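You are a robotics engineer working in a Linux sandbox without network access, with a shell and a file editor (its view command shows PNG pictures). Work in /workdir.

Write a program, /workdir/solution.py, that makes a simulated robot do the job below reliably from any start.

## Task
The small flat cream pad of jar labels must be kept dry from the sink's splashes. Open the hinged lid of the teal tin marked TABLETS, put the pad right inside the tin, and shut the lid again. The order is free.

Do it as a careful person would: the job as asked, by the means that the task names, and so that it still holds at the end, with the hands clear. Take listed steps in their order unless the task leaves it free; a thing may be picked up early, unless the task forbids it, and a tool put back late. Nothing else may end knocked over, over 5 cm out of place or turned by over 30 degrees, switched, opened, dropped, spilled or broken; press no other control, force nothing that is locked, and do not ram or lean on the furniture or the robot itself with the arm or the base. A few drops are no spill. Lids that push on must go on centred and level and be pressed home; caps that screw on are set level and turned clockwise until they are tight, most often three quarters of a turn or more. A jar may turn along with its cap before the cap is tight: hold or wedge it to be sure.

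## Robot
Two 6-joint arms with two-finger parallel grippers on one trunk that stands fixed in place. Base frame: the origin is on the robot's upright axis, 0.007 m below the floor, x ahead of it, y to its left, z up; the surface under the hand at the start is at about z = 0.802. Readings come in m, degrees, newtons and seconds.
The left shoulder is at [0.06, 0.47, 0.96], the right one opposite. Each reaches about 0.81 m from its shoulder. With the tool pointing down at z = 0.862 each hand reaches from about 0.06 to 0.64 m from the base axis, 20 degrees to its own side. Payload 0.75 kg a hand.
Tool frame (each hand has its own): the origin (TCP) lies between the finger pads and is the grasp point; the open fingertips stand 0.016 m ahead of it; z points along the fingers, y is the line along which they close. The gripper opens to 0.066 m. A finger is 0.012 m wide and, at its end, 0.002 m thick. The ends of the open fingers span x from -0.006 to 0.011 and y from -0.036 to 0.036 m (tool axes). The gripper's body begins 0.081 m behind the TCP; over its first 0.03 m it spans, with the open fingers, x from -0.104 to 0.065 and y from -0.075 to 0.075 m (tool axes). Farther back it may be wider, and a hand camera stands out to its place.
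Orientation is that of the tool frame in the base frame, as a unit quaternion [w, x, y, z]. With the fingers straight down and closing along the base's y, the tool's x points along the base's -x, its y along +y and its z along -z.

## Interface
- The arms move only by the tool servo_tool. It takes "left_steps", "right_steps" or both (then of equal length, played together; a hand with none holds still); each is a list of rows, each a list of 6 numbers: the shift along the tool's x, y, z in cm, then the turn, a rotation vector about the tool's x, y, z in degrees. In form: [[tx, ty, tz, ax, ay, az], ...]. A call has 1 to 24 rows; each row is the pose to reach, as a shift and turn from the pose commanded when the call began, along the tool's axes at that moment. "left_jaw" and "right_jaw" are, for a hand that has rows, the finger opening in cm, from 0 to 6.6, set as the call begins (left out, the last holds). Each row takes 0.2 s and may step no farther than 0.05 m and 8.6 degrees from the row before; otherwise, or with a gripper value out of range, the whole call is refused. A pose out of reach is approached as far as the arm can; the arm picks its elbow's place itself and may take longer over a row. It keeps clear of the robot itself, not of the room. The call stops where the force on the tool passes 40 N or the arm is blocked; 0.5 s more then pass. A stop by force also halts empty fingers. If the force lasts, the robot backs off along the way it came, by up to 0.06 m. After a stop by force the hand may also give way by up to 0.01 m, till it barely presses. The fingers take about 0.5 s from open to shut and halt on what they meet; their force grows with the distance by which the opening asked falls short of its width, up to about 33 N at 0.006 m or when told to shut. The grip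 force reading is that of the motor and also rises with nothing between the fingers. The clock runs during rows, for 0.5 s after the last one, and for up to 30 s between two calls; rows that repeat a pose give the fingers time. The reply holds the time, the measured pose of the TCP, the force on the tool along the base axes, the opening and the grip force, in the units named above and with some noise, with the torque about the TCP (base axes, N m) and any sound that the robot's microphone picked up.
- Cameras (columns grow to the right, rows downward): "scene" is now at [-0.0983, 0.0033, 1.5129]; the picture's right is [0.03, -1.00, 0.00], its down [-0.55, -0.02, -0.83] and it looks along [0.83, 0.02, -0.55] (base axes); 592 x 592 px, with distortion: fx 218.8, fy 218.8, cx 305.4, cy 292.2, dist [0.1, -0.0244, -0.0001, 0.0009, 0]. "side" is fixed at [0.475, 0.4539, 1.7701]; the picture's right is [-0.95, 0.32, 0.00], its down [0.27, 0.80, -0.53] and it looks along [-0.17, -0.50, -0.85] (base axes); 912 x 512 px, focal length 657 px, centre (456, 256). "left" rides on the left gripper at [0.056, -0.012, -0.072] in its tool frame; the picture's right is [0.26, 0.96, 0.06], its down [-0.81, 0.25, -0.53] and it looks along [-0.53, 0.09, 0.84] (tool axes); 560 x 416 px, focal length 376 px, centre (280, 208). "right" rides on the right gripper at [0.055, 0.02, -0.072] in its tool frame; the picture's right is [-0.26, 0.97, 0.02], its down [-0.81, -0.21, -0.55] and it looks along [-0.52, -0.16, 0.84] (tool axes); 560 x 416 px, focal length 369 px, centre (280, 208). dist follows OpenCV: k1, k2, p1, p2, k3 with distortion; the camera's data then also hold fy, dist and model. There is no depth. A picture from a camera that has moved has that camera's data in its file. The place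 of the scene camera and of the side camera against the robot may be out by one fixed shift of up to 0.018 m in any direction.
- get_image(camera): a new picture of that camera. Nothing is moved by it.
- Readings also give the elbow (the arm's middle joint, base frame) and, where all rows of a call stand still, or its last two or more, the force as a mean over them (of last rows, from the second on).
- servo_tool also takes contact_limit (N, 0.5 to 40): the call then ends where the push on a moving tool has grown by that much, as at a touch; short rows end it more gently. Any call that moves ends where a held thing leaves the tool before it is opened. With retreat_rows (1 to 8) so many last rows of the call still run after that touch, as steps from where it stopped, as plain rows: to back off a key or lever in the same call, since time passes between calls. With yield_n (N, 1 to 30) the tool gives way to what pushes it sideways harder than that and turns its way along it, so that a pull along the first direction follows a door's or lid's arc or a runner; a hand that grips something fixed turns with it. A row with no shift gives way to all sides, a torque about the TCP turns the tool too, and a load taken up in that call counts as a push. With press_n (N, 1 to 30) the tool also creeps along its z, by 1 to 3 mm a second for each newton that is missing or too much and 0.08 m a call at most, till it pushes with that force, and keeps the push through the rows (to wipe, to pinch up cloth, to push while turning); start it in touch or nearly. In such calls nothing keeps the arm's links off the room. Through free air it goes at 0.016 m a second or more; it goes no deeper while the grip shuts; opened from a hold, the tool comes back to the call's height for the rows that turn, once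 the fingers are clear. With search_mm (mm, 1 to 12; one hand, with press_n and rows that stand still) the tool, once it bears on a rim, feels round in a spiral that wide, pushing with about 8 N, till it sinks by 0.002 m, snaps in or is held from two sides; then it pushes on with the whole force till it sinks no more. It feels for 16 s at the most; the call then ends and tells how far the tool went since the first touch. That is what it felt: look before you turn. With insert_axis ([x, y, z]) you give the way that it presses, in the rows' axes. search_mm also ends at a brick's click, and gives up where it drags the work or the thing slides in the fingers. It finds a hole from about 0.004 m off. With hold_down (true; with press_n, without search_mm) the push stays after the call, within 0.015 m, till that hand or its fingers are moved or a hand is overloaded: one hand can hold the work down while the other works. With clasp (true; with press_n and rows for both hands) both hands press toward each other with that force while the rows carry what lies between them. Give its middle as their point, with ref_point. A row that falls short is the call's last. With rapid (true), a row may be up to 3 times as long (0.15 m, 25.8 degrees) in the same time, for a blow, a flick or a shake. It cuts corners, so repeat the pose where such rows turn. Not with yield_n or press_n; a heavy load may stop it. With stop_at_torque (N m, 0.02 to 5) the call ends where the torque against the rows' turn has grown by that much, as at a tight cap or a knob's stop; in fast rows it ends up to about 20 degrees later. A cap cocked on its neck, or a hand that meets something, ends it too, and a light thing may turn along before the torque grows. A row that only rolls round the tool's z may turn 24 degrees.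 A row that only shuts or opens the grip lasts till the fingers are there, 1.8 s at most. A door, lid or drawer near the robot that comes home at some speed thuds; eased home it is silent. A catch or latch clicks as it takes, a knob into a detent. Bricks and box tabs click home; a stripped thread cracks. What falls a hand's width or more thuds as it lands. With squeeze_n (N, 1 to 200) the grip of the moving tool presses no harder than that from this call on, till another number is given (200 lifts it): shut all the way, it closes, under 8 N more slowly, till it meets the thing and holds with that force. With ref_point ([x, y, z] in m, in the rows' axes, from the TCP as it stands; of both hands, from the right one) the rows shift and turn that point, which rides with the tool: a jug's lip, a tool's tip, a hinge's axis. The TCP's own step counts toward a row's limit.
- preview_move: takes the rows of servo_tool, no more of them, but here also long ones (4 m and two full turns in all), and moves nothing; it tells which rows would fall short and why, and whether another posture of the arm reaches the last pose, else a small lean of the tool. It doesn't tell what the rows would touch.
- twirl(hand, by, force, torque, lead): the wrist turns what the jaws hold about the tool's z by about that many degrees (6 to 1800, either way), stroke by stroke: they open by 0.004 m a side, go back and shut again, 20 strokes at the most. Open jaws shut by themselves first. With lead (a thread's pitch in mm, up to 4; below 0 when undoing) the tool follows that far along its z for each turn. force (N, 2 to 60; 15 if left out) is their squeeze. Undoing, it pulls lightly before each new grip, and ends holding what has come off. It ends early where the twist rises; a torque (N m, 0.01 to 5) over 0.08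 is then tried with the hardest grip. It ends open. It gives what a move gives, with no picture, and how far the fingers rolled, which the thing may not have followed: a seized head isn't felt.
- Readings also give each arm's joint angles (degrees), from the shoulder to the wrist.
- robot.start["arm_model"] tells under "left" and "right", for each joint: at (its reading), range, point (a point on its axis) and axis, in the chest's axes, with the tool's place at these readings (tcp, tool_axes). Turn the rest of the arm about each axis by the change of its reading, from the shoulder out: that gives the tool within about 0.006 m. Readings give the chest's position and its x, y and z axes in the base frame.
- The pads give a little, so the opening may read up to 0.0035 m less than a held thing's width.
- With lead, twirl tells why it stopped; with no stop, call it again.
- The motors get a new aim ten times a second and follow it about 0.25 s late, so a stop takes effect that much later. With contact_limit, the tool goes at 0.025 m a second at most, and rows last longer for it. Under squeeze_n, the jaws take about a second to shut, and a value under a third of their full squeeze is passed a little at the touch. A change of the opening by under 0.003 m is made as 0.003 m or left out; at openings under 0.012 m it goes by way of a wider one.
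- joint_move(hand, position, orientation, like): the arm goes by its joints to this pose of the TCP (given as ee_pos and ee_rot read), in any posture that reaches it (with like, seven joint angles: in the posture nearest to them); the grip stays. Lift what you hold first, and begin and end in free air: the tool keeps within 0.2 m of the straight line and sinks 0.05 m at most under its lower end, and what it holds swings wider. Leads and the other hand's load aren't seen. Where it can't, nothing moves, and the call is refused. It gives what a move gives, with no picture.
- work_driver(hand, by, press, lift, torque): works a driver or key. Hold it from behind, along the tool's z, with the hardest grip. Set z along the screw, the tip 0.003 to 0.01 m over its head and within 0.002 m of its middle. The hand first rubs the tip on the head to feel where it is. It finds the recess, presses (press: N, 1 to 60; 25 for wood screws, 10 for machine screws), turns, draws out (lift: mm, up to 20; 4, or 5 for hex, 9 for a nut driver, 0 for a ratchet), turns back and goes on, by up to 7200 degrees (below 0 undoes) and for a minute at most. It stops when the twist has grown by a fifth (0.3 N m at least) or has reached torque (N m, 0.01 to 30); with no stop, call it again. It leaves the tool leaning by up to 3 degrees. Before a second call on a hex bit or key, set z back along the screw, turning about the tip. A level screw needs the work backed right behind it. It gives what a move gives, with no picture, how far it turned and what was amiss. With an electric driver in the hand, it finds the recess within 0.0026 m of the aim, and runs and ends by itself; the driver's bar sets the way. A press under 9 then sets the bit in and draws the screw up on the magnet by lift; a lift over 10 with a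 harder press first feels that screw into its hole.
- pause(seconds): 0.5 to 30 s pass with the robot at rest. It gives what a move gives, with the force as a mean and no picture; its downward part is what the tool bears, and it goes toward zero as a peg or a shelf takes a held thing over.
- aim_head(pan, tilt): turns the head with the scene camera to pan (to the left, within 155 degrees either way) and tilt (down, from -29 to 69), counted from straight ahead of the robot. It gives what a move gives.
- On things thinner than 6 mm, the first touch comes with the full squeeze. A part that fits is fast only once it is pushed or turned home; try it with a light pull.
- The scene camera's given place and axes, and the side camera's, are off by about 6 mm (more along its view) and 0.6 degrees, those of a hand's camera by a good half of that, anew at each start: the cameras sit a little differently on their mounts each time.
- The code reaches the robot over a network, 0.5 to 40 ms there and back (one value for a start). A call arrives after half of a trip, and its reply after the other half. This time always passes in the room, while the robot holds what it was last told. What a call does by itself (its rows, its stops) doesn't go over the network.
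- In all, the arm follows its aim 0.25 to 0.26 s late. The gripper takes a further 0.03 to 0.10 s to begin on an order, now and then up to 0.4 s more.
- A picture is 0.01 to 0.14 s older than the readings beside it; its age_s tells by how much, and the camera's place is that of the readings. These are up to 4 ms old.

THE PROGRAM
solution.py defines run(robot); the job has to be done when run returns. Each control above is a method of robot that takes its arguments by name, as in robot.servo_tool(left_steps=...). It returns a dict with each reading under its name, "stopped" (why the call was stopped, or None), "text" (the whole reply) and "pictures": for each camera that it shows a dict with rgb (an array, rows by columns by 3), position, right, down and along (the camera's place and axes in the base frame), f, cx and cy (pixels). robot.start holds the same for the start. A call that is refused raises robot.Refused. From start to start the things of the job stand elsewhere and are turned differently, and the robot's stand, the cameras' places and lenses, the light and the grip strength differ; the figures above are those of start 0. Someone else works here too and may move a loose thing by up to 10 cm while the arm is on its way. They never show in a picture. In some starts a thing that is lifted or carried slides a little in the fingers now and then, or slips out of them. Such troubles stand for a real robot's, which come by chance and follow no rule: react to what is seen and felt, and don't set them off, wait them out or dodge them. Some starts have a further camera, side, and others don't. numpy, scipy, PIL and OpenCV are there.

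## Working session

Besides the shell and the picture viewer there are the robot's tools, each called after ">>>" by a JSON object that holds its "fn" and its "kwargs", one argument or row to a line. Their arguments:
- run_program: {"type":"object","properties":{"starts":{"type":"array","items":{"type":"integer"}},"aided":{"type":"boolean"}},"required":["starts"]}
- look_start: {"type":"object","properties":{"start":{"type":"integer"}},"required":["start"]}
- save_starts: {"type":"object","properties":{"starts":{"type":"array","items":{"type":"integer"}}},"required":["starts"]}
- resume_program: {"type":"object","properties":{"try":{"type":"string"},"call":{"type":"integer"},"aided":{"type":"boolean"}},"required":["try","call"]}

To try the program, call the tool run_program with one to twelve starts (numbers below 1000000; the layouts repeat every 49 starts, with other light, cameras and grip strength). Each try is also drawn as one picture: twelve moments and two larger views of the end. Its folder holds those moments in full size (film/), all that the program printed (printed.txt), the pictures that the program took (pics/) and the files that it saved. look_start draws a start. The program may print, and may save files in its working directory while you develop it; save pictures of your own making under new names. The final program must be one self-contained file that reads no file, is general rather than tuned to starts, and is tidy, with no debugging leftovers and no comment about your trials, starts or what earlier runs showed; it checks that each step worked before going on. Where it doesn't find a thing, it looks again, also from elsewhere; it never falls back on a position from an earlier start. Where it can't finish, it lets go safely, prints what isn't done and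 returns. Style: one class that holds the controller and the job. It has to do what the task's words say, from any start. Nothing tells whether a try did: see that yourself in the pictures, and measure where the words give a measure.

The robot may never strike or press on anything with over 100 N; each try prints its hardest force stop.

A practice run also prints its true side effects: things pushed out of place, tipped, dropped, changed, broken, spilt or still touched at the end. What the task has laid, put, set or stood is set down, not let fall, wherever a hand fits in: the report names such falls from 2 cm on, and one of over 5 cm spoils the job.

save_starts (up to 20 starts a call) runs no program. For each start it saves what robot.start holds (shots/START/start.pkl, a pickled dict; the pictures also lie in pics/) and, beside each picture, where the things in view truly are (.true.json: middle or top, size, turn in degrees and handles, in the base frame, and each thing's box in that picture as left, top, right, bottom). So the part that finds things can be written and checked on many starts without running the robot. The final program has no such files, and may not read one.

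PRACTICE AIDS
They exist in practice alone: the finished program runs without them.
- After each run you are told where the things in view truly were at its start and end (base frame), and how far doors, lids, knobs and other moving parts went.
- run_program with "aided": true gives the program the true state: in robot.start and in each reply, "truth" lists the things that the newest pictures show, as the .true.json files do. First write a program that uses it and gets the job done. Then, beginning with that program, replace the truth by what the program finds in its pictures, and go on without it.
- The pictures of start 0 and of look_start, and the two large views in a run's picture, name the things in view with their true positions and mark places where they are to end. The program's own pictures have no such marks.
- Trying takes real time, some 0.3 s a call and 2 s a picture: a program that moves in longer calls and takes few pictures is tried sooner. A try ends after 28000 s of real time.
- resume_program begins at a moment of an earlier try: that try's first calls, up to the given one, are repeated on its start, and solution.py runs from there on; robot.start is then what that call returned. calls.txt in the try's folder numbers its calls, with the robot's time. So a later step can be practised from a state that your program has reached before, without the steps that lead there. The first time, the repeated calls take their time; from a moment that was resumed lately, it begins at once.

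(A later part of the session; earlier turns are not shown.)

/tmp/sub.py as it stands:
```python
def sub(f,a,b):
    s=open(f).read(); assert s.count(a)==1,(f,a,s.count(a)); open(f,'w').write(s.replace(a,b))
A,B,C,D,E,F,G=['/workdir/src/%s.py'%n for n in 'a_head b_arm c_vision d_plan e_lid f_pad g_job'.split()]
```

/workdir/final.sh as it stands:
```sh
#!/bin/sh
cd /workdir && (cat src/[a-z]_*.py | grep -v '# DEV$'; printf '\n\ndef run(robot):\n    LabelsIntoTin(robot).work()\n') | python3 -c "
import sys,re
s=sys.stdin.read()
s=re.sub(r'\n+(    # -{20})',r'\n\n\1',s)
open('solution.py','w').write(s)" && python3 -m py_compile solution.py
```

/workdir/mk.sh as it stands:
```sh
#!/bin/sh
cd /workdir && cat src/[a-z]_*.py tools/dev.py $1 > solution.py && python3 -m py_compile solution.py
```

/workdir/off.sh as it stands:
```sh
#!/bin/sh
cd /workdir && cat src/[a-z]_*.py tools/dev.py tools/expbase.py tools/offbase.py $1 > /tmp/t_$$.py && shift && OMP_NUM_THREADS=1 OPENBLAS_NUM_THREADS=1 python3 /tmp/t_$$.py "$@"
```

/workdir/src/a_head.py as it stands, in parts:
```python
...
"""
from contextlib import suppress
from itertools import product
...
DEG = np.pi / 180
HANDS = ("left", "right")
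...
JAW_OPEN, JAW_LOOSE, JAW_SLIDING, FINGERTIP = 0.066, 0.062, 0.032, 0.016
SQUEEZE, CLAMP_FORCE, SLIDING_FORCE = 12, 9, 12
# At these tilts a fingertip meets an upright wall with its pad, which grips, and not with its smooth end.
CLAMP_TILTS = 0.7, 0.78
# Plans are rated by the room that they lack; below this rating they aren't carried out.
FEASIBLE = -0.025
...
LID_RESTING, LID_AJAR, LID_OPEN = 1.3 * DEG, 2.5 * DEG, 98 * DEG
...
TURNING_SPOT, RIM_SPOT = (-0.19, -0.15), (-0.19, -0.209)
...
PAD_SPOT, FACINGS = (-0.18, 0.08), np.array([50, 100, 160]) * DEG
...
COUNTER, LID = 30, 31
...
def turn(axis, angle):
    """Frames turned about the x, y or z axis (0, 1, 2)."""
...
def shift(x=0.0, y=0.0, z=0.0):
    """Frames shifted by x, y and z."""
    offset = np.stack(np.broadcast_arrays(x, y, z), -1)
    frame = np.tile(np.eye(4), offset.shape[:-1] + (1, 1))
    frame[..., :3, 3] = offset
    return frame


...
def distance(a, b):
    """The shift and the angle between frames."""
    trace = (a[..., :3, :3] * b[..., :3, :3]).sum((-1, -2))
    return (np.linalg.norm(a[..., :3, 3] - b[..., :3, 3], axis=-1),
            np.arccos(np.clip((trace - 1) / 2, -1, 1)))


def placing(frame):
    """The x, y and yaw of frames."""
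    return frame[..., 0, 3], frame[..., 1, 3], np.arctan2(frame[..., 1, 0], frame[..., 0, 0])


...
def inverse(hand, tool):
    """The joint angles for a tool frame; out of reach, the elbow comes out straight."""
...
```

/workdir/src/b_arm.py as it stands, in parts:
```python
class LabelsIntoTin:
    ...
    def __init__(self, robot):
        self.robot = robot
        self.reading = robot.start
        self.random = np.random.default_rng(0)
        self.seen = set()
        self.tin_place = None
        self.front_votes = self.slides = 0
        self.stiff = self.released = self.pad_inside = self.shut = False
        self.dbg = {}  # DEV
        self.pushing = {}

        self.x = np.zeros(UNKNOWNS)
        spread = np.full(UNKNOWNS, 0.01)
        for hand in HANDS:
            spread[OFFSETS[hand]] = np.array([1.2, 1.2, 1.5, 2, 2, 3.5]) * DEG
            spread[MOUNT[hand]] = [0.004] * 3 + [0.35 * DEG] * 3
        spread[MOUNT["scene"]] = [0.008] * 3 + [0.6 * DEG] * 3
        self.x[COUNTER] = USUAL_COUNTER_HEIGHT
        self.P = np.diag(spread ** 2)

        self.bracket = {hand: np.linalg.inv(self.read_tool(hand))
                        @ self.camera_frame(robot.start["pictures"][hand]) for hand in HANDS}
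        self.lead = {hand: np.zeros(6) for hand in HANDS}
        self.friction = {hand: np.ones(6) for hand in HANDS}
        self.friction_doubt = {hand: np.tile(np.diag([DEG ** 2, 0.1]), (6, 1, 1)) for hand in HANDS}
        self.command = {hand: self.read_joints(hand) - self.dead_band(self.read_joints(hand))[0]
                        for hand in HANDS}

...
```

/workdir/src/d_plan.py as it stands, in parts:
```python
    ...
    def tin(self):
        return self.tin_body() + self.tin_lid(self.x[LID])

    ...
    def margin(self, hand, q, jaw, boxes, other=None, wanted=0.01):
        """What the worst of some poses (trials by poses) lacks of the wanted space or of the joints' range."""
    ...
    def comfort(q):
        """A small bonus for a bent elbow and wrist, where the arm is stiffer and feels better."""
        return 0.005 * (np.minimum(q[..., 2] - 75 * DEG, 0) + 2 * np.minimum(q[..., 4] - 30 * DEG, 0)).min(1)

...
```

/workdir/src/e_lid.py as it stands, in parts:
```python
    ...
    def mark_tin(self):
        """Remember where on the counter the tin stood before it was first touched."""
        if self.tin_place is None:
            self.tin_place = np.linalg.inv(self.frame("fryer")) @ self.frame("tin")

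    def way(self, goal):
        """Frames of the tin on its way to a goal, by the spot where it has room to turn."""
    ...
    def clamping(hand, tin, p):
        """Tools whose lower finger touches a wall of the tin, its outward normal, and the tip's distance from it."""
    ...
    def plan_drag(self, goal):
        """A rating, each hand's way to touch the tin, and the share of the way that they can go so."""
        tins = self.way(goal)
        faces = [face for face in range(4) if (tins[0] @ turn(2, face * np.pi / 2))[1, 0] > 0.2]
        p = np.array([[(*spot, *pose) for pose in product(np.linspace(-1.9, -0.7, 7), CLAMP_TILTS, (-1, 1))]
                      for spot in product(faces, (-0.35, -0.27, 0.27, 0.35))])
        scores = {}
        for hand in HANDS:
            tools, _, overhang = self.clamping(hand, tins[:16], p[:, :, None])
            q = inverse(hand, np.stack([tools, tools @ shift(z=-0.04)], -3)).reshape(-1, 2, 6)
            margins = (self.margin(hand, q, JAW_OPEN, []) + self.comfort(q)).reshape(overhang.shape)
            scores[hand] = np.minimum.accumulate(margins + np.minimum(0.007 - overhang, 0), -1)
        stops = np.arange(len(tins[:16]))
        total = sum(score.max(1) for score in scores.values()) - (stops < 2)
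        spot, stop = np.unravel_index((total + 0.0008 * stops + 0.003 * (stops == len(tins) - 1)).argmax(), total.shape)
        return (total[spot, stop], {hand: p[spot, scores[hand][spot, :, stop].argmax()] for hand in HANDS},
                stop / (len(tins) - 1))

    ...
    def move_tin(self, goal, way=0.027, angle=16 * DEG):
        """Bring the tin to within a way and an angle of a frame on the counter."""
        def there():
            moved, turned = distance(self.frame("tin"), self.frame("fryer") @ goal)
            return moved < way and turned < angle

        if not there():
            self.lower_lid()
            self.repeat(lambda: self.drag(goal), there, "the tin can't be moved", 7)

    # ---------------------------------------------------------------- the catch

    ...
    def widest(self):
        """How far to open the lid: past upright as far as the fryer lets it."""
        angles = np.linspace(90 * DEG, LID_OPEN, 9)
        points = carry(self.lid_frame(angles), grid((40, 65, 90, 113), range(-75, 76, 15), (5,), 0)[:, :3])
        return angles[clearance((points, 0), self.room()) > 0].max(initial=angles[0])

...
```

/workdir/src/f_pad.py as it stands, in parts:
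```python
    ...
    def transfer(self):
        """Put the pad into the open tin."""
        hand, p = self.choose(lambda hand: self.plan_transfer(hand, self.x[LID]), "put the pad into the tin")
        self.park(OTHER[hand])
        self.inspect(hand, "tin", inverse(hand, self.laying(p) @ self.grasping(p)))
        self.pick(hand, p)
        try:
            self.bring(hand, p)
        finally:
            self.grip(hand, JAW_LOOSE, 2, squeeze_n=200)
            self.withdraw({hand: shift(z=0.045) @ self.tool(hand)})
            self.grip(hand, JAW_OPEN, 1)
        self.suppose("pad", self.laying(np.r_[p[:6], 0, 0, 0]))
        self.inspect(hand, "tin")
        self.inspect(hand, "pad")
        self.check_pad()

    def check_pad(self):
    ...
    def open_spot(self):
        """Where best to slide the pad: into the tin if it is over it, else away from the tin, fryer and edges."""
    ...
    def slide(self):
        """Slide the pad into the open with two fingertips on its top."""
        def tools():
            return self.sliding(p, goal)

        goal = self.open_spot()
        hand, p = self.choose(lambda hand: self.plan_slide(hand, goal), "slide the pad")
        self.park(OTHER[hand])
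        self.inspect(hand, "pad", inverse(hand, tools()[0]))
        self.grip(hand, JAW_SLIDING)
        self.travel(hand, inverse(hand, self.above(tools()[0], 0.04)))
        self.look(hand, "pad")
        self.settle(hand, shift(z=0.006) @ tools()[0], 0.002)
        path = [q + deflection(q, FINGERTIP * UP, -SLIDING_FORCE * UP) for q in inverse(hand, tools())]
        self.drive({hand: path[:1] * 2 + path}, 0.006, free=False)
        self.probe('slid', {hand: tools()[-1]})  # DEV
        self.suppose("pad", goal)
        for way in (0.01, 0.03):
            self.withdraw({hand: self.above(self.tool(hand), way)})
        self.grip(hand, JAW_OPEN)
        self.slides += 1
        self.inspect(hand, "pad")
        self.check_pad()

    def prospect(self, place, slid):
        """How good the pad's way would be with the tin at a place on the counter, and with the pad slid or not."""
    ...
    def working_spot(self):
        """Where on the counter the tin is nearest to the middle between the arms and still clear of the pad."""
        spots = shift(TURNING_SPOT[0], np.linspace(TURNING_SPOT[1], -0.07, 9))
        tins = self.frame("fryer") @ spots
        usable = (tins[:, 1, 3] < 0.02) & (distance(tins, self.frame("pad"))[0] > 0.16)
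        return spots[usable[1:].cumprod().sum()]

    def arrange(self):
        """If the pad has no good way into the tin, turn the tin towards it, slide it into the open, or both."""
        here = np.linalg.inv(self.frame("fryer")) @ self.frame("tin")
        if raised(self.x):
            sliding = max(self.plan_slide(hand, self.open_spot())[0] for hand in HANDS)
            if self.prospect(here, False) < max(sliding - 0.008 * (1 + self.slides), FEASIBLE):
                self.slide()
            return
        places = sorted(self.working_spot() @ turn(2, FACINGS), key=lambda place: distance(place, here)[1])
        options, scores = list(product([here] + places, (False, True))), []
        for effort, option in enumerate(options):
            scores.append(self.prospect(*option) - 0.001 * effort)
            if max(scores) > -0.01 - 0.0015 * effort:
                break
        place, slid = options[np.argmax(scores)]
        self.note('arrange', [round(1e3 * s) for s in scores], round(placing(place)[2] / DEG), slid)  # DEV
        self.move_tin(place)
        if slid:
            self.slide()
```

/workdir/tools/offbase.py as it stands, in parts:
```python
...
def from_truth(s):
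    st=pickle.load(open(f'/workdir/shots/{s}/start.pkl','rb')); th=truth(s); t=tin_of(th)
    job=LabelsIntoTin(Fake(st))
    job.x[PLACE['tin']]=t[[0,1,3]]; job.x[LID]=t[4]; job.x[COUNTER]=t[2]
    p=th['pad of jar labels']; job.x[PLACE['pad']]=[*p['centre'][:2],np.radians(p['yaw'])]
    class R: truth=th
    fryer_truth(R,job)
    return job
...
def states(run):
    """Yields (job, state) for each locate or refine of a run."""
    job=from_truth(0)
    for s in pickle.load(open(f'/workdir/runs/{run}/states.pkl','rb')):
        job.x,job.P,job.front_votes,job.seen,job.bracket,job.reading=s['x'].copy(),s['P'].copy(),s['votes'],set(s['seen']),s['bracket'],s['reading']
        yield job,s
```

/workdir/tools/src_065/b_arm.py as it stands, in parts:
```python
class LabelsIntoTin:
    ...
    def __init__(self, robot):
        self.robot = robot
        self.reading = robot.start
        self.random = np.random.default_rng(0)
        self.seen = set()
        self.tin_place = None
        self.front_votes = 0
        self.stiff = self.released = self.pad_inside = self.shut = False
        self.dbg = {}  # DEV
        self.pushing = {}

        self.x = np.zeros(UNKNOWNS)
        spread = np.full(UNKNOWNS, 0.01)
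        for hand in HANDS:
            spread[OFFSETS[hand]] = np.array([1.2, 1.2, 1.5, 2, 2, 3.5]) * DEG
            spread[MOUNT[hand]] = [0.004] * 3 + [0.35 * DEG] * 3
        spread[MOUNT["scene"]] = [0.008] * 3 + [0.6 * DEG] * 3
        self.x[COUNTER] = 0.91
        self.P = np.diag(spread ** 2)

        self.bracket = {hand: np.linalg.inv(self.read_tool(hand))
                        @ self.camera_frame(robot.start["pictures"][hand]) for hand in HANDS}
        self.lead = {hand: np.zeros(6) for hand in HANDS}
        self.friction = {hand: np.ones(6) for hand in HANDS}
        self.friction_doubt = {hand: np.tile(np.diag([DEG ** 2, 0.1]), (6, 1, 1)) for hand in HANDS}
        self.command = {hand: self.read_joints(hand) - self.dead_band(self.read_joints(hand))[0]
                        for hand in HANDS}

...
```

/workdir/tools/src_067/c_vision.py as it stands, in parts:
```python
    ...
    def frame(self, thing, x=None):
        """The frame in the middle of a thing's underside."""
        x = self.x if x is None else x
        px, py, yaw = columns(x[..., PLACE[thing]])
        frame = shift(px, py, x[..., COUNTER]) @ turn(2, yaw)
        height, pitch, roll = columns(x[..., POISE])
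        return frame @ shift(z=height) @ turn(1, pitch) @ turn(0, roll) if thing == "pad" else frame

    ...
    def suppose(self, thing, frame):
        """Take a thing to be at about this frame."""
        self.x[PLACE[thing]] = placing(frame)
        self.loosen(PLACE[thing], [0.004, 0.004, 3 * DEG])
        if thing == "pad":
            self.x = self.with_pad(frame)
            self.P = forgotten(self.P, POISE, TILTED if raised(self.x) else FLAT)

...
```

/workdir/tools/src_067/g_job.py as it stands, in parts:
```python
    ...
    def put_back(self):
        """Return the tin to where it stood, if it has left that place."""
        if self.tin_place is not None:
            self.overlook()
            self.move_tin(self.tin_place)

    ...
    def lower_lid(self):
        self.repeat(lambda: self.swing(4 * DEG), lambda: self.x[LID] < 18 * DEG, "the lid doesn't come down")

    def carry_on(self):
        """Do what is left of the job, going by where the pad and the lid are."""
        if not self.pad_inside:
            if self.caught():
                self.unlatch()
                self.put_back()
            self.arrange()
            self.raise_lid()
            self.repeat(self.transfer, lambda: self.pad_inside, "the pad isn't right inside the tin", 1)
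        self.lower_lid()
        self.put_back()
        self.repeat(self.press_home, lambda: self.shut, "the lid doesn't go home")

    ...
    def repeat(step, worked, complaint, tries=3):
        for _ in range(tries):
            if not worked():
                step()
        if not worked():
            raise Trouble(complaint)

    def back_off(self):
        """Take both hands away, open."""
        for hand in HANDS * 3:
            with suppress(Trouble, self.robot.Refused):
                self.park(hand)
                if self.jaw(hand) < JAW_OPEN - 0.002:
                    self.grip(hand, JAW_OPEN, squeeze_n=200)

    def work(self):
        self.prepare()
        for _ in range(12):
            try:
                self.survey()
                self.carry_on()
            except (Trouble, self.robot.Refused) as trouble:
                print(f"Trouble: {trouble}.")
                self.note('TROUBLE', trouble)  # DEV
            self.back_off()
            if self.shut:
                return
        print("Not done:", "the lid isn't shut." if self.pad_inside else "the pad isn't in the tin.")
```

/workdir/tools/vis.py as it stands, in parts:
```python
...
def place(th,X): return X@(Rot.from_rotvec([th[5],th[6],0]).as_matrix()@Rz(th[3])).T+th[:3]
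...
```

```bash
cd /workdir && for r in 067_start152 058_start103 $(ls runs | grep -E "_start5$" | tail -1); do echo == $r; grep -E "TROUBLE|arrange|drag |fryer/|slide the|put the|swing the" runs/$r/fits.txt | cut -c1-190 | head -9; done; for r in 067_start148 067_start168; do echo == $r; grep -E "TROUBLE|arrange|drag |slide the|put the|DROP" runs/$r/fits.txt | cut -c1-70; done
```

```text
== 067_start152
4 fryer/scene [0.75, 0.75] at 0.698 0.040 -0 z0 0.916 lid 0.0 S1
9 arrange [-24, -26, -6] 50 False
9 drag -76 1.0 {'left': array([ 1.  ,  0.35, -0.9 ,  0.78, -1.  ]), 'right': array([ 1.  ,  0.35, -1.1 ,  0.78,  1.  ])}
9 TROUBLE the hands can't take the tin between them
12 fryer/scene [0.76, 0.76, 0.76] at 0.696 0.041 0 z0 0.921 lid 14.2 S0
12 fryer/scene [0.55, 0.57] at 0.683 0.036 -1 z0 0.922 lid 14.1 S2
17 arrange [-25, -26, -6] 50 False
17 drag -78 1.0 {'left': array([ 1.  ,  0.35, -0.9 ,  0.78, -1.  ]), 'right': array([ 1.  ,  0.35, -1.1 ,  0.78,  1.  ])}
17 TROUBLE the hands can't take the tin between them
== 058_start103
4 fryer/scene [0.75, 0.75] at 0.702 0.027 0 z0 0.913 lid 0.0 S2
9 arrange [-27, -36, -20, -20, -23, -24, -29, -29] 50 False
9 drag -4 1.0 {'left': array([ 1.  ,  0.27, -1.3 ,  1.1 , -1.  ,  0.  ]), 'right': array([ 1.  ,  0.27, -1.3 ,  0.7 ,  1.  ,  0.  ])}
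31 swing the lid left [0, -1] (array([ 0.6305,  0.0986,  0.0624,  0.0062, -1.8493,  1.5992, -1.321 , -0.0097,  0.0988,  0.0155]),)
44 put the pad into the tin left [-18, -136] (array([ 0.5543, -0.8797,  0.0087, -0.0055,  0.0197,  1.6632, -0.014 ,  0.3344,  0.986 ]),)
50 TROUBLE the pad isn't where it was seen
53 fryer/scene [0.81, 0.81, 0.81] at 0.700 0.039 0 z0 0.919 lid 94.7 S0
58 arrange [-46, -18, -48, -20, -50, -22, -57] 39 True
58 slide the pad left [-1, -135] (array([ 0.1779,  0.041 ,  0.3115, -0.4264]),)
== 051_start5
4 fryer/scene [0.75, 0.75] at 0.701 0.042 0 z0 0.914 lid 0.0
9 arrange -17 -6 [-0.2221  0.058  -2.468 ]
9 slide the pad left [-1, -125] (array([0.0202, 0.0398, 1.5409, 0.3802]),)
26 arrange -18 -5 [-0.2214  0.0463 -2.3761]
26 slide the pad left [-1, -5] (array([ 0.0639,  0.0874, -1.2685, -0.3926]),)
40 swing the lid left [-1, 0] (array([ 0.4109,  0.1027,  0.0659,  0.0052, -1.2877,  1.4244, -0.4706, -0.229 , -0.0087,  0.0962]),)
52 put the pad into the tin right [-119, -5] (array([ 0.7096, -0.7931,  0.0044,  0.0007, -0.0025, -1.0228, -0.1902,  0.1592,  0.6554]),)
81 swing the lid right [-1, 0] (array([ 0.5536,  0.1038, -0.0528,  0.0106,  1.0243,  0.8534, -0.054 ,  0.0063,  0.011 , -0.01  ]),)
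== 067_start148
56 drag -1 0.5 {'left': array([ 1.  ,  0.35, -1.1 ,  0.78, -1.  ]), 'r
75 drag -3 1.0 {'left': array([ 2.  ,  0.35, -0.9 ,  0.78, -1.  ]), 'r
140 drag -3 0.69 {'left': array([ 2.  ,  0.27, -1.1 ,  0.78,  1.  ]), 
163 drag 0 1.0 {'left': array([ 1.  ,  0.35, -0.7 ,  0.78, -1.  ]), 'r
186 arrange [-11, -5] 35 True
186 slide the pad left [-1, -135] (array([ 0.0584,  0.1439,  1.1408, -
214 put the pad into the tin left [-4, -136] (array([ 0.925 , -0.4422,
229 DROP at -27
233 TROUBLE dropped
250 slide the pad right [-135, -44] (array([ 1.    , -0.3412, -2.5568,
250 TROUBLE no hand can slide the pad
258 put the pad into the tin left [-14, -48] (array([ 0.838 ,  0.9999,
== 067_start168
12 arrange [-20, -2] 135 True
12 slide the pad left [0, -135] (array([ 0.0875,  0.007 , -2.362 ,  0.
39 put the pad into the tin left [-41, -159] (array([-0.6272, -0.7337,
39 TROUBLE no hand can put the pad into the tin
47 arrange [-42, -2] 134 True
47 slide the pad left [-3, -135] (array([-0.0232,  0.852 , -1.5367,  0
61 put the pad into the tin left [-1, -136] (array([ 0.4503, -0.6159, 
75 DROP at -18
79 TROUBLE dropped
86 arrange [-1] 135 False
86 put the pad into the tin left [-1, -136] (array([ 0.6901, -0.61  , 
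103 TROUBLE the pad isn't between the fingers
110 arrange [-1] 135 False
110 put the pad into the tin left [-1, -136] (array([ 0.7107, -0.6011,
```

```bash
cd /workdir && ls runs/067_start152/film | head -20; ls runs/067_start152 | head -8
```

```text
00_0s.png
01_12s.png
02_40s.png
03_67s.png
04_94s.png
05_120s.png
06_150s.png
07_177s.png
08_221s.png
09_247s.png
10_302s.png
11_328s.png
calls.txt
film
film.png
fit_000_fingers_left.jpg
fit_001_fingers_right.jpg
fit_004_fryer_scene.jpg
fit_004_pad_scene.jpg
fit_004_tin_scene.jpg
```

```bash
cd /workdir && cat > /tmp/d.py <<'EOF'
for job,s in states('067_start152'):
    if s['n']>=12: break
print('tin in fryer',placing(np.linalg.inv(job.frame('fryer'))@job.frame('tin')),'pad',placing(np.linalg.inv(job.frame('fryer'))@job.frame('pad')),job.x[LID]/DEG, job.widest()/DEG)
here = np.linalg.inv(job.frame("fryer")) @ job.frame("tin")
places = sorted(job.working_spot() @ turn(2, FACINGS), key=lambda place: distance(place, here)[1])
print(placing(np.linalg.inv(job.frame('fryer'))@job.open_spot()))
for pl in [here]+places:
    print(np.round(placing(pl),3),[round(1e3*job.prospect(pl,sl)) for sl in (0,1)], job.plan_drag(pl))
tins=job.way(places[0])
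p = np.array([[(*spot, *pose) for pose in product(np.linspace(-1.9, -0.7, 7), (.7,.78,.9,1.0,1.1), (-1, 1))] for spot in product([1], (-0.35, -0.27, 0.27, 0.35))])
for hand in HANDS:
    tools,_,ov=job.clamping(hand,tins,p[:,:,None]); q=inverse(hand,np.stack([tools, tools @ shift(z=-0.04)], -3)).reshape(-1,2,6)
    m=(job.margin(hand,q,JAW_OPEN,[])+job.comfort(q)).reshape(ov.shape)+np.minimum(.007-ov,0)
    print(hand,np.round(1e3*m.min(-1).reshape(4,7,5,2).max((1,3))))
EOF
./off.sh /tmp/d.py 2>&1 | tail -30
```

```text
tin in fryer (array(-0.2062), array(-0.1901), np.float64(0.0350558597429368)) pad (array(-0.1978), array(0.1496), np.float64(1.9729351946768694)) 14.172002916019714 98.0
(array(-0.18), array(0.08), np.float64(1.9729351946768694))
[-0.206 -0.19   0.035] [-22, -25] (np.float64(-0.0051356643314050855), {'left': array([ 1.  ,  0.35, -0.9 ,  0.78, -1.  ]), 'right': array([ 1.  ,  0.35, -1.5 ,  0.7 ,  1.  ])}, np.float64(1.0))
[-0.19  -0.07   0.873] [-4, -4] (np.float64(-0.07636033417359774), {'left': array([ 1.  ,  0.35, -0.9 ,  0.78, -1.  ]), 'right': array([ 1.  ,  0.35, -1.1 ,  0.78,  1.  ])}, np.float64(1.0))
[-0.19  -0.07   1.745] [-4, -4] (np.float64(-0.0752311410168048), {'left': array([ 1.  ,  0.35, -0.9 ,  0.78, -1.  ]), 'right': array([ 1.  ,  0.35, -1.3 ,  0.7 ,  1.  ])}, np.float64(0.47058823529411764))
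[-0.19  -0.07   2.793] [-3, -3] (np.float64(-0.012721330836110626), {'left': array([ 1.  ,  0.35, -0.9 ,  0.78, -1.  ]), 'right': array([ 1.  ,  0.35, -1.3 ,  0.7 ,  1.  ])}, np.float64(0.36363636363636365))
left [[-139. -139. -105.  -78.   -6.]
 [-139. -139.  -95.  -77.   -8.]
 [-108.  -81.   -3.   -2.   -2.]
 [ -98.  -75.   -2.   -2.   -2.]]
right [[-109.  -84.  -45.  -37.  -30.]
 [ -95.  -57.  -36.  -24.   -9.]
 [  -2.   -2.   -2.   -2.   -2.]
 [  -2.   -2.   -2.   -2.   -2.]]
```

```bash
cd /workdir && python3 - <<'EOF'
exec(open('/tmp/sub.py').read())
sub(A,'''# At these tilts a fingertip meets an upright wall with its pad, which grips, and not with its smooth end.
CLAMP_TILTS = 0.7, 0.78
''','''# Up to the gripping tilt a fingertip meets an upright wall with its pad; beyond it, with its smooth end.
CLAMP_TILTS, GRIPPING_TILT = (0.7, 0.78, 0.95), 0.8
''')
sub(E,'''            scores[hand] = np.minimum.accumulate(margins + np.minimum(0.007 - overhang, 0), -1)
''','''            margins += np.minimum(0.007 - overhang, 0) - 0.009 * (p[..., 3:4] > GRIPPING_TILT)
            scores[hand] = np.minimum.accumulate(margins, -1)
''')
sub(B,"self.front_votes = self.slides = 0\n","self.front_votes = 0\n        self.tried = Counter()\n")
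sub(A,"from contextlib","from collections import Counter\nfrom contextlib")
sub(F,"        self.slides += 1\n","")
sub(F,'''(1 + self.slides), FEASIBLE):
''','''(1 + self.tried["sliding"]), FEASIBLE):
                self.tried["sliding"] += 1
''')
sub(F,'''- 0.001 * effort)
''','''- 0.001 * effort * (1 + 3 * self.tried[effort]))
''')
sub(F,'''        place, slid = options[np.argmax(scores)]
''','''        place, slid = options[np.argmax(scores)]
        self.tried[np.argmax(scores)] += 1
''')
sub(G,'''    def carry_on(self):''','''    def shut_lid(self):
        self.lower_lid()
        self.repeat(self.press_home, lambda: self.shut and self.x[LID] < LID_AJAR, "the lid doesn't go home")

    def carry_on(self):''')
sub(G,'''        self.lower_lid()
        self.put_back()
        self.repeat(self.press_home, lambda: self.shut, "the lid doesn't go home")
''','''        self.shut_lid()
        self.put_back()
        self.shut_lid()
''')
sub(G,'''                self.carry_on()
''','''                self.carry_on()
                return
''')
sub(G,'''            self.back_off()
            if self.shut:
                return
        print("Not done:", "the lid isn't shut." if self.pad_inside else "the pad isn't in the tin.")
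''','''            finally:
                self.back_off()
        if not self.pad_inside:
            print("Not done: the pad isn't in the tin.")
        elif not self.shut:
            print("Not done: the lid isn't shut.")
        else:
            print("Not done: the tin isn't back in its place.")
''')
EOF
cat > /tmp/d.py <<'EOF'
def go(job,goal,way,ang):
    r=[]
    for _ in range(7):
        m,t=distance(job.frame('tin'),job.frame('fryer')@goal)
        if m<way and t<ang: break
        sc,pl,sh=job.plan_drag(goal); tins=job.way(goal); r.append('%d%s'%(1e3*sc,'*'*sum(p[3]>.8 for p in pl.values())))
        job.suppose('tin',tins[round(sh*(len(tins)-1))])
    return ' '.join(r)
for s in range(int(sys.argv[1]),49,2):
    job=from_truth(s); job.mark_tin(); x0=job.x.copy(); out=[]
    goals=[('w%d'%i,g) for i,g in enumerate(sorted(job.working_spot() @ turn(2, FACINGS), key=lambda place: distance(place, job.tin_place)[1])[:1])]
    if job.x[LID]<2.5*DEG: goals.append(('rim',shift(*RIM_SPOT)@turn(2,-np.pi/2)))
    for n,g in goals:
        job.x=x0.copy(); out.append(n+': '+go(job,g,.02,8*DEG)+' / '+go(job,job.tin_place,.027,16*DEG))
    l=' | '.join(out)
    import re
    if '*' in l or min(map(int,re.findall(r'-\d+',l)),default=0)<-12: print(s,l,flush=True)
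EOF
(./off.sh /tmp/d.py 0 > /tmp/c0.txt 2>&1 & ./off.sh /tmp/d.py 1 > /tmp/c1.txt 2>&1; wait); cat /tmp/c0.txt /tmp/c1.txt | tail -30
```

```text
(no output)
```

```bash
cd /workdir && sed -i 's/job=from_truth(s); job.mark_tin()/job=from_truth(s); job.x[[32,35,38]]+=.015; job.x[[33,36,39]]+=-.025 if job.x[33]<.02 else .025; job.mark_tin()/' /tmp/d.py && (./off.sh /tmp/d.py 0 > /tmp/c0.txt 2>&1 & ./off.sh /tmp/d.py 1 > /tmp/c1.txt 2>&1; wait); cat /tmp/c0.txt /tmp/c1.txt | tail -30; cat > /tmp/f.py <<'EOF'
print(from_truth(5).x[30:41])
for job,s in states('067_start152'):
    if s['n']>=12: break
print(job.x[30:41])
for pl in job.working_spot() @ turn(2, FACINGS): print(job.plan_drag(pl))
EOF
./off.sh /tmp/f.py
```

```text
8 w0: -12* / -3 | rim: -13* / -13*
20 w0: -5 / -5 | rim: -2 -13* / -13*
5 w0: -13* / -3 -13*
27 w0: -11* / -2 -11* | rim: -11* -2 / -3 -2 -11*
[ 0.919   0.2461  0.49   -0.15    0.0175  0.5     0.191  -1.2043  0.68    0.0825  0.    ]
[ 0.921   0.2473  0.4904 -0.1503  0.0392  0.4975  0.1895  1.9771  0.6959  0.0407  0.0041]
(np.float64(-0.012648978164676885), {'left': array([ 1.  ,  0.35, -0.7 ,  0.95, -1.  ]), 'right': array([ 1.  ,  0.35, -1.1 ,  0.78,  1.  ])}, np.float64(1.0))
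(np.float64(-0.013176086290150208), {'left': array([ 1.  ,  0.35, -1.3 ,  0.95,  1.  ]), 'right': array([ 1.  ,  0.35, -1.3 ,  0.78,  1.  ])}, np.float64(0.5294117647058824))
(np.float64(-0.012630307569629172), {'left': array([ 1.  ,  0.35, -0.7 ,  0.95, -1.  ]), 'right': array([ 1.  ,  0.35, -1.3 ,  0.7 ,  1.  ])}, np.float64(0.36363636363636365))
```

```bash
cd /workdir && ./mk.sh
```

```text
(no output)
```

>>> {"fn": "run_program", "kwargs": {
  "starts": [152,197,201,203,204,206,208,209,216,223],
  "aided": false
}}

```text
start 152: the program ran to its end; ended at 218 s after 109 calls; force stops 0; side effects: none; picture: runs/068_start152/film.png
truly, at the start (base frame, m): tablets tin lid middle [0.488, -0.15, 0.987], turned to 14.1 degrees (shut 0.0, open 100.0); pad of jar labels middle [0.5, 0.191, 0.922], turned -69.0 degrees; tablets tin middle [0.49, -0.15, 0.944], turned 91.0 degrees; dishwasher tablet middle [0.466, -0.101, 0.931], turned -180.0 degrees; dishwasher tablet middle [0.515, -0.103, 0.931], turned -178.0 degrees; right fryer dial middle [0.701, -0.047, 1.167], turned to 0.0 degrees (shut 0.0, open 240.0)
truly, at the end (base frame, m): tablets tin lid middle [0.507, -0.128, 0.973], turned to -0.0 degrees (shut 0.0, open 100.0); pad of jar labels middle [0.504, -0.116, 0.941], turned -120.0 degrees; tablets tin middle [0.506, -0.128, 0.944], turned 89.0 degrees
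truly, parts that move: tablets tin lid turns from 0 (shut) to 100 (open) degrees: 14.1 at the start, -0 to 100 on the way, -0 at the end; right fryer dial turns from 0 (shut) to 240 (open) degrees: 0 at the start, 0 to 0 on the way, 0 at the end; right fryer drawer slides from 0 (shut) to 200 (open) mm: 0 at the start, 0 to 0 on the way, 0 at the end; left fryer dial turns from 0 (shut) to 240 (open) degrees: 0 at the start, 0 to 0 on the way, 0 at the end; left fryer drawer slides from 0 (shut) to 200 (open) mm: 0 at the start, 0 to 0 on the way, 0 at the end

start 197: the program ran to its end; ended at 426 s after 245 calls; force stops 0; side effects: none; picture: runs/068_start197/film.png
truly, at the start (base frame, m): tablets tin lid middle [0.448, -0.07, 0.958], turned to -0.0 degrees (shut 0.0, open 100.0); pad of jar labels middle [0.53, 0.151, 0.907], turned -88.0 degrees; tablets tin middle [0.448, -0.071, 0.929], turned 123.0 degrees; right fryer dial middle [0.647, -0.016, 1.151], turned to 0.0 degrees (shut 0.0, open 240.0)
truly, at the end (base frame, m): tablets tin lid middle [0.448, -0.063, 0.958], turned to -0.0 degrees (shut 0.0, open 100.0); pad of jar labels middle [0.441, -0.056, 0.926], turned -86.0 degrees; tablets tin middle [0.447, -0.063, 0.929], turned 123.0 degrees
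truly, parts that move: tablets tin lid turns from 0 (shut) to 100 (open) degrees: -0 at the start, -0 to 97.2 on the way, -0 at the end; right fryer dial turns from 0 (shut) to 240 (open) degrees: 0 at the start, 0 to 0 on the way, 0 at the end; right fryer drawer slides from 0 (shut) to 200 (open) mm: 0 at the start, 0 to 0 on the way, 0 at the end; left fryer dial turns from 0 (shut) to 240 (open) degrees: 0 at the start, 0 to 0 on the way, 0 at the end; left fryer drawer slides from 0 (shut) to 200 (open) mm: 0 at the start, 0 to 0 on the way, 0 at the end; hot tap turns from 0 (shut) to 80 (open) degrees: 0 at the start, 0 to 0 on the way, 0 at the end; dishwasher door turns from 0 (shut) to 88 (open) degrees: -0 at the start, -0 to -0 on the way, -0 at the end

start 201: the program ran to its end; ended at 215 s after 105 calls; force stops 0; side effects: none; picture: runs/068_start201/film.png
truly, at the start (base frame, m): tablets tin lid middle [0.488, -0.15, 0.987], turned to 14.1 degrees (shut 0.0, open 100.0); pad of jar labels middle [0.5, 0.191, 0.922], turned -69.0 degrees; tablets tin middle [0.49, -0.15, 0.944], turned 91.0 degrees; dishwasher tablet middle [0.466, -0.101, 0.931], turned -180.0 degrees; dishwasher tablet middle [0.514, -0.149, 0.931], turned -175.0 degrees; dishwasher tablet middle [0.515, -0.103, 0.931], turned -178.0 degrees
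truly, at the end (base frame, m): tablets tin lid middle [0.504, -0.136, 0.973], turned to -0.0 degrees (shut 0.0, open 100.0); pad of jar labels middle [0.503, -0.131, 0.941], turned -117.0 degrees; tablets tin middle [0.503, -0.136, 0.944], turned 89.0 degrees
truly, parts that move: tablets tin lid turns from 0 (shut) to 100 (open) degrees: 14.1 at the start, -0 to 97.3 on the way, -0 at the end; right fryer dial turns from 0 (shut) to 240 (open) degrees: 0 at the start, 0 to 0 on the way, 0 at the end; right fryer drawer slides from 0 (shut) to 200 (open) mm: 0 at the start, 0 to 0 on the way, 0 at the end; left fryer dial turns from 0 (shut) to 240 (open) degrees: 0 at the start, 0 to 0 on the way, 0 at the end; left fryer drawer slides from 0 (shut) to 200 (open) mm: 0 at the start, 0 to 0 on the way, 0 at the end

start 203: the program ran to its end; ended at 292 s after 141 calls; force stops 0; side effects: none; picture: runs/068_start203/film.png
truly, at the start (base frame, m): tablets tin lid middle [0.43, -0.068, 0.972], turned to 10.7 degrees (shut 0.0, open 100.0); pad of jar labels middle [0.422, 0.088, 0.911], turned 11.0 degrees; tablets tin middle [0.43, -0.069, 0.933], turned 13.0 degrees; dishwasher tablet middle [0.39, -0.102, 0.919], turned 108.0 degrees; dishwasher tablet middle [0.377, -0.055, 0.919], turned 103.0 degrees; dishwasher tablet middle [0.481, -0.083, 0.919], turned 105.0 degrees; right fryer dial middle [0.634, 0.039, 1.155], turned to 0.0 degrees (shut 0.0, open 240.0); left fryer dial middle [0.631, 0.214, 1.155], turned to 0.0 degrees (shut 0.0, open 240.0)
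truly, at the end (base frame, m): tablets tin lid middle [0.428, -0.067, 0.962], turned to -0.0 degrees (shut 0.0, open 100.0); pad of jar labels middle [0.439, -0.063, 0.93], turned 100.0 degrees; tablets tin middle [0.428, -0.066, 0.933], turned 11.0 degrees
truly, parts that move: tablets tin lid turns from 0 (shut) to 100 (open) degrees: 10.7 at the start, -0 to 98 on the way, -0 at the end; right fryer dial turns from 0 (shut) to 240 (open) degrees: 0 at the start, 0 to 0 on the way, 0 at the end; left fryer dial turns from 0 (shut) to 240 (open) degrees: 0 at the start, 0 to 0 on the way, 0 at the end; right fryer drawer slides from 0 (shut) to 200 (open) mm: 0 at the start, 0 to 0 on the way, 0 at the end; left fryer drawer slides from 0 (shut) to 200 (open) mm: 0 at the start, 0 to 0 on the way, 0 at the end; dishwasher door turns from 0 (shut) to 88 (open) degrees: -0 at the start, -0 to -0 on the way, -0 at the end

start 204: the program ran to its end; ended at 377 s after 197 calls; force stops 0; side effects: none; picture: runs/068_start204/film.png
truly, at the start (base frame, m): tablets tin lid middle [0.517, -0.067, 0.968], turned to -0.0 degrees (shut 0.0, open 100.0); pad of jar labels middle [0.524, 0.116, 0.918], turned -106.0 degrees; tablets tin middle [0.516, -0.066, 0.94], turned 54.0 degrees; right fryer dial middle [0.68, -0.063, 1.162], turned to 0.0 degrees (shut 0.0, open 240.0)
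truly, at the end (base frame, m): tablets tin lid middle [0.518, -0.065, 0.968], turned to -0.0 degrees (shut 0.0, open 100.0); pad of jar labels middle [0.516, -0.062, 0.937], turned -146.0 degrees; tablets tin middle [0.518, -0.064, 0.94], turned 61.0 degrees
truly, parts that move: tablets tin lid turns from 0 (shut) to 100 (open) degrees: -0 at the start, -0 to 99.3 on the way, -0 at the end; right fryer dial turns from 0 (shut) to 240 (open) degrees: 0 at the start, 0 to 0 on the way, 0 at the end; right fryer drawer slides from 0 (shut) to 200 (open) mm: -0 at the start, -0 to -0 on the way, 0 at the end; left fryer dial turns from 0 (shut) to 240 (open) degrees: 0 at the start, 0 to 0 on the way, 0 at the end; left fryer drawer slides from 0 (shut) to 200 (open) mm: 0 at the start, 0 to 0 on the way, 0 at the end

start 206: the program ran to its end; ended at 426 s after 249 calls; force stops 0; side effects: none; picture: runs/068_start206/film.png
truly, at the start (base frame, m): tablets tin lid middle [0.49, -0.015, 0.959], turned to -0.0 degrees (shut 0.0, open 100.0); pad of jar labels middle [0.391, 0.134, 0.908], turned 28.0 degrees; tablets tin middle [0.49, -0.016, 0.93], turned -176.0 degrees; right fryer dial middle [0.596, 0.067, 1.153], turned to 0.0 degrees (shut 0.0, open 240.0); left fryer dial middle [0.597, 0.242, 1.153], turned to 0.0 degrees (shut 0.0, open 240.0); right fryer drawer middle [0.638, 0.067, 0.982], slid to 0.0 (shut 0.0, open 0.2); left fryer drawer middle [0.639, 0.242, 0.982], slid to 0.0 (shut 0.0, open 0.2); washing-up bowl middle [0.517, -0.69, 0.869], turned -90.0 degrees
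truly, at the end (base frame, m): tablets tin lid middle [0.489, -0.017, 0.959], turned to -0.0 degrees (shut 0.0, open 100.0); pad of jar labels middle [0.476, -0.021, 0.927], turned -30.0 degrees; tablets tin middle [0.489, -0.018, 0.93], turned -179.0 degrees; left fryer dial middle [0.597, 0.242, 1.153], turned to 0.0 degrees (shut 0.0, open 240.0)
truly, parts that move: tablets tin lid turns from 0 (shut) to 100 (open) degrees: -0 at the start, -0 to 98.1 on the way, -0 at the end; right fryer dial turns from 0 (shut) to 240 (open) degrees: 0 at the start, 0 to 0 on the way, 0 at the end; left fryer dial turns from 0 (shut) to 240 (open) degrees: 0 at the start, 0 to 0 on the way, 0 at the end; right fryer drawer slides from 0 (shut) to 200 (open) mm: 0 at the start, 0 to 0 on the way, 0 at the end; left fryer drawer slides from 0 (shut) to 200 (open) mm: 0 at the start, 0 to 0 on the way, 0 at the end; dishwasher door turns from 0 (shut) to 88 (open) degrees: -0 at the start, -0 to -0 on the way, -0 at the end

start 208: the program ran to its end; ended at 193 s after 100 calls; force stops 0; side effects: none; picture: runs/068_start208/film.png
truly, at the start (base frame, m): tablets tin lid middle [0.463, 0.054, 0.957], turned to 0.0 degrees (shut 0.0, open 100.0); pad of jar labels middle [0.395, 0.199, 0.906], turned -67.0 degrees; tablets tin middle [0.463, 0.053, 0.928], turned -176.0 degrees; left fryer dial middle [0.638, 0.262, 1.15], turned to 0.0 degrees (shut 0.0, open 240.0); right fryer dial middle [0.64, 0.087, 1.15], turned to 0.0 degrees (shut 0.0, open 240.0); left fryer drawer middle [0.68, 0.262, 0.98], slid to 0.0 (shut 0.0, open 0.2)
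truly, at the end (base frame, m): tablets tin lid middle [0.465, 0.058, 0.957], turned to 0.0 degrees (shut 0.0, open 100.0); pad of jar labels middle [0.461, 0.055, 0.925], turned -86.0 degrees; tablets tin middle [0.465, 0.057, 0.928], turned -176.0 degrees; left fryer dial middle [0.638, 0.262, 1.15], turned to 0.0 degrees (shut 0.0, open 240.0)
truly, parts that move: tablets tin lid turns from 0 (shut) to 100 (open) degrees: 0 at the start, 0 to 100 on the way, 0 at the end; left fryer dial turns from 0 (shut) to 240 (open) degrees: 0 at the start, 0 to 0 on the way, 0 at the end; right fryer dial turns from 0 (shut) to 240 (open) degrees: 0 at the start, 0 to 0 on the way, 0 at the end; left fryer drawer slides from 0 (shut) to 200 (open) mm: 0 at the start, 0 to 0 on the way, 0 at the end; right fryer drawer slides from 0 (shut) to 200 (open) mm: 0 at the start, 0 to 0 on the way, 0 at the end; dishwasher door turns from 0 (shut) to 88 (open) degrees: -0 at the start, -0 to -0 on the way, -0 at the end

start 209: the program ran to its end; ended at 214 s after 108 calls; force stops 0; side effects: none; picture: runs/068_start209/film.png
truly, at the start (base frame, m): tablets tin lid middle [0.416, -0.039, 0.96], turned to -0.0 degrees (shut 0.0, open 100.0); pad of jar labels middle [0.415, 0.239, 0.91], turned 21.0 degrees; tablets tin middle [0.416, -0.04, 0.932], turned 172.0 degrees; left fryer dial middle [0.647, 0.206, 1.154], turned to 0.0 degrees (shut 0.0, open 240.0)
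truly, at the end (base frame, m): tablets tin lid middle [0.416, -0.037, 0.96], turned to -0.0 degrees (shut 0.0, open 100.0); pad of jar labels middle [0.409, -0.036, 0.929], turned -97.0 degrees; tablets tin middle [0.416, -0.038, 0.932], turned 173.0 degrees
truly, parts that move: tablets tin lid turns from 0 (shut) to 100 (open) degrees: -0 at the start, -0 to 98.5 on the way, -0 at the end; left fryer dial turns from 0 (shut) to 240 (open) degrees: 0 at the start, 0 to 0 on the way, 0 at the end; right fryer dial turns from 0 (shut) to 240 (open) degrees: 0 at the start, 0 to 0 on the way, 0 at the end; right fryer drawer slides from 0 (shut) to 200 (open) mm: 0 at the start, 0 to 0 on the way, 0 at the end; left fryer drawer slides from 0 (shut) to 200 (open) mm: 0 at the start, 0 to 0 on the way, 0 at the end; dishwasher door turns from 0 (shut) to 88 (open) degrees: -0 at the start, -0 to -0 on the way, -0 at the end

start 216: the program ran to its end; ended at 453 s after 246 calls; force stops 0; side effects: none; picture: runs/068_start216/film.png
truly, at the start (base frame, m): tablets tin lid middle [0.465, -0.045, 0.971], turned to -0.0 degrees (shut 0.0, open 100.0); pad of jar labels middle [0.551, 0.076, 0.92], turned -39.0 degrees; tablets tin middle [0.466, -0.044, 0.942], turned -23.0 degrees; right fryer dial middle [0.646, -0.028, 1.165], turned to 0.0 degrees (shut 0.0, open 240.0)
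truly, at the end (base frame, m): tablets tin lid middle [0.467, -0.046, 0.971], turned to -0.0 degrees (shut 0.0, open 100.0); pad of jar labels middle [0.464, -0.044, 0.939], turned 64.0 degrees; tablets tin middle [0.467, -0.045, 0.942], turned -25.0 degrees
truly, parts that move: tablets tin lid turns from 0 (shut) to 100 (open) degrees: -0 at the start, -0 to 91.4 on the way, -0 at the end; right fryer dial turns from 0 (shut) to 240 (open) degrees: 0 at the start, 0 to 0 on the way, 0 at the end; right fryer drawer slides from 0 (shut) to 200 (open) mm: 0 at the start, 0 to 0 on the way, 0 at the end; left fryer dial turns from 0 (shut) to 240 (open) degrees: 0 at the start, 0 to 0 on the way, 0 at the end; left fryer drawer slides from 0 (shut) to 200 (open) mm: 0 at the start, 0 to 0 on the way, 0 at the end; hot tap turns from 0 (shut) to 80 (open) degrees: 0 at the start, 0 to 0 on the way, 0 at the end; dishwasher door turns from 0 (shut) to 88 (open) degrees: -0 at the start, -0 to -0 on the way, -0 at the end

start 223: the program ran to its end; ended at 483 s after 254 calls; force stops 0; side effects: none; picture: runs/068_start223/film.png
truly, at the start (base frame, m): tablets tin lid middle [0.529, -0.09, 0.972], turned to -0.0 degrees (shut 0.0, open 100.0); pad of jar labels middle [0.497, 0.12, 0.921], turned 154.0 degrees; tablets tin middle [0.528, -0.09, 0.943], turned 71.0 degrees
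truly, at the end (base frame, m): tablets tin lid middle [0.509, -0.091, 0.972], turned to -0.0 degrees (shut 0.0, open 100.0); pad of jar labels middle [0.511, -0.084, 0.94], turned 45.0 degrees; tablets tin middle [0.508, -0.09, 0.943], turned 75.0 degrees
truly, parts that move: tablets tin lid turns from 0 (shut) to 100 (open) degrees: -0 at the start, -0 to 98.4 on the way, -0 at the end; right fryer dial turns from 0 (shut) to 240 (open) degrees: 0 at the start, 0 to 0 on the way, 0 at the end; right fryer drawer slides from 0 (shut) to 200 (open) mm: 0 at the start, 0 to 0 on the way, 0 at the end; left fryer dial turns from 0 (shut) to 240 (open) degrees: 0 at the start, 0 to 0 on the way, 0 at the end; left fryer drawer slides from 0 (shut) to 200 (open) mm: 0 at the start, 0 to 0 on the way, 0 at the end; dishwasher door turns from 0 (shut) to 88 (open) degrees: -0 at the start, -0 to -0 on the way, -0 at the end
Trouble: no hand can release the catch.
Trouble: the pad isn't where it was seen.
```

```bash
cd /workdir && rm -rf tools/src_068 && cp -r src tools/src_068 && ./final.sh && wc solution.py && awk 'length>120{print FNR": "length}' solution.py; grep -nE "DEV|probe|note\(|dbg|truth|open\(|pickle" solution.py; sed -n '/ the job$/,$p' solution.py
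```

```text
 1683 10261 86158 solution.py
    # ---------------------------------------------------------------- the job

    def prepare(self):
        """Learn how the hands' cameras sit from the fingers in their pictures, and clear the head's view."""
        for hand in HANDS:
            picture = self.robot.start["pictures"][hand]
            self.observe("fingers", dict(picture, camera=hand, joints=self.read_joints(hand), jaw=self.jaw(hand)), 0.4)
            self.line(hand, forward(hand, home(hand)), 0.035)

    def survey(self):
        """Find the things with the head's camera, then look at them more closely."""
        things = ["fryer", "tin"] + ["pad"] * (not self.pad_inside)
        for pan, tilt in ((5, 45), (25, 35), (-15, 55)):
            self.robot.aim_head(pan=pan, tilt=tilt)
            view = self.take("scene")
            while things and self.locate(things[0], view):
                things.pop(0)
            if not things:
                break
        if "fryer" not in self.seen:
            raise Trouble("the counter wasn't found")
        self.seek("tin")
        if not self.pad_inside:
            self.seek("pad")
            self.check_pad()

    def seek(self, thing):
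        """Look for a thing with the hands' cameras: where it was last, in the tin, on the counter, at the rim."""
        places, last = [self.frame(thing)] * (thing in self.seen), []
        if thing == "pad" and self.lid_up():
            places.append(self.frame("tin") @ shift(z=TABLETS_TOP))
            rims = self.frame("tin") @ turn(2, np.array([90, 0, -90]) * DEG) @ shift([0.075, 0.055, 0.075], 0, 0.03)
            last = [*rims @ shift(-0.025) @ turn(1, -0.6), *rims @ shift(0.025) @ turn(1, 0.6)]
        for place in places + [self.frame("fryer") @ shift(-0.15, y) for y in (0.12, -0.02, -0.16)] + last:
            self.suppose(thing, place)
            hand = "left" if place[1, 3] > -0.04 else "right"
            self.park(OTHER[hand])
            with suppress(Trouble):
                return self.inspect(hand, thing)
        raise Trouble(f"the {thing} wasn't found")

    def caught(self):
        """Whether the catch holds the lid; once released, the lid may rest on it at a small angle."""
        self.released = self.x[LID] > (LID_RESTING if self.released else LID_AJAR)
        return not self.released

    def unlatch(self):
        """Get the lid out of its catch. If the light tin tips instead, wedge it against the sink's rim for that."""
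        if not self.stiff:
            self.stiff = True
            self.release_catch(12, 28)
            self.stiff = self.caught()
        for _ in range(2):
            if self.caught():
                self.move_tin(shift(*RIM_SPOT) @ turn(2, -np.pi / 2), 0.02, 8 * DEG)
                self.release_catch(22, 14)
        if self.caught():
            raise Trouble("the catch holds")

    def put_back(self):
        """Return the tin to where it stood, if it has left that place."""
        if self.tin_place is not None:
            self.overlook()
            self.move_tin(self.tin_place)

    def raise_lid(self):
        if self.caught():
            raise Trouble("the lid has gone back into its catch")
        self.repeat(lambda: self.swing(self.widest()), lambda: self.x[LID] > self.widest() - 8 * DEG,
                    "the lid doesn't stay open")

    def lower_lid(self):
        self.repeat(lambda: self.swing(4 * DEG), lambda: self.x[LID] < 18 * DEG, "the lid doesn't come down")

    def shut_lid(self):
        self.lower_lid()
        self.repeat(self.press_home, lambda: self.shut and self.x[LID] < LID_AJAR, "the lid doesn't go home")

    def carry_on(self):
        """Do what is left of the job, going by where the pad and the lid are."""
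        if not self.pad_inside:
            if self.caught():
                self.unlatch()
                self.put_back()
            self.arrange()
            self.raise_lid()
            self.repeat(self.transfer, lambda: self.pad_inside, "the pad isn't right inside the tin", 1)
        self.shut_lid()
        self.put_back()
        self.shut_lid()

    @staticmethod
    def repeat(step, worked, complaint, tries=3):
        for _ in range(tries):
            if not worked():
                step()
        if not worked():
            raise Trouble(complaint)

    def back_off(self):
        """Take both hands away, open."""
        for hand in HANDS * 3:
            with suppress(Trouble, self.robot.Refused):
                self.park(hand)
                if self.jaw(hand) < JAW_OPEN - 0.002:
                    self.grip(hand, JAW_OPEN, squeeze_n=200)

    def work(self):
        self.prepare()
        for _ in range(12):
            try:
                self.survey()
                self.carry_on()
                return
            except (Trouble, self.robot.Refused) as trouble:
                print(f"Trouble: {trouble}.")
            finally:
                self.back_off()
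        if not self.pad_inside:
            print("Not done: the pad isn't in the tin.")
        elif not self.shut:
            print("Not done: the lid isn't shut.")
        else:
            print("Not done: the tin isn't back in its place.")


def run(robot):
    LabelsIntoTin(robot).work()
```

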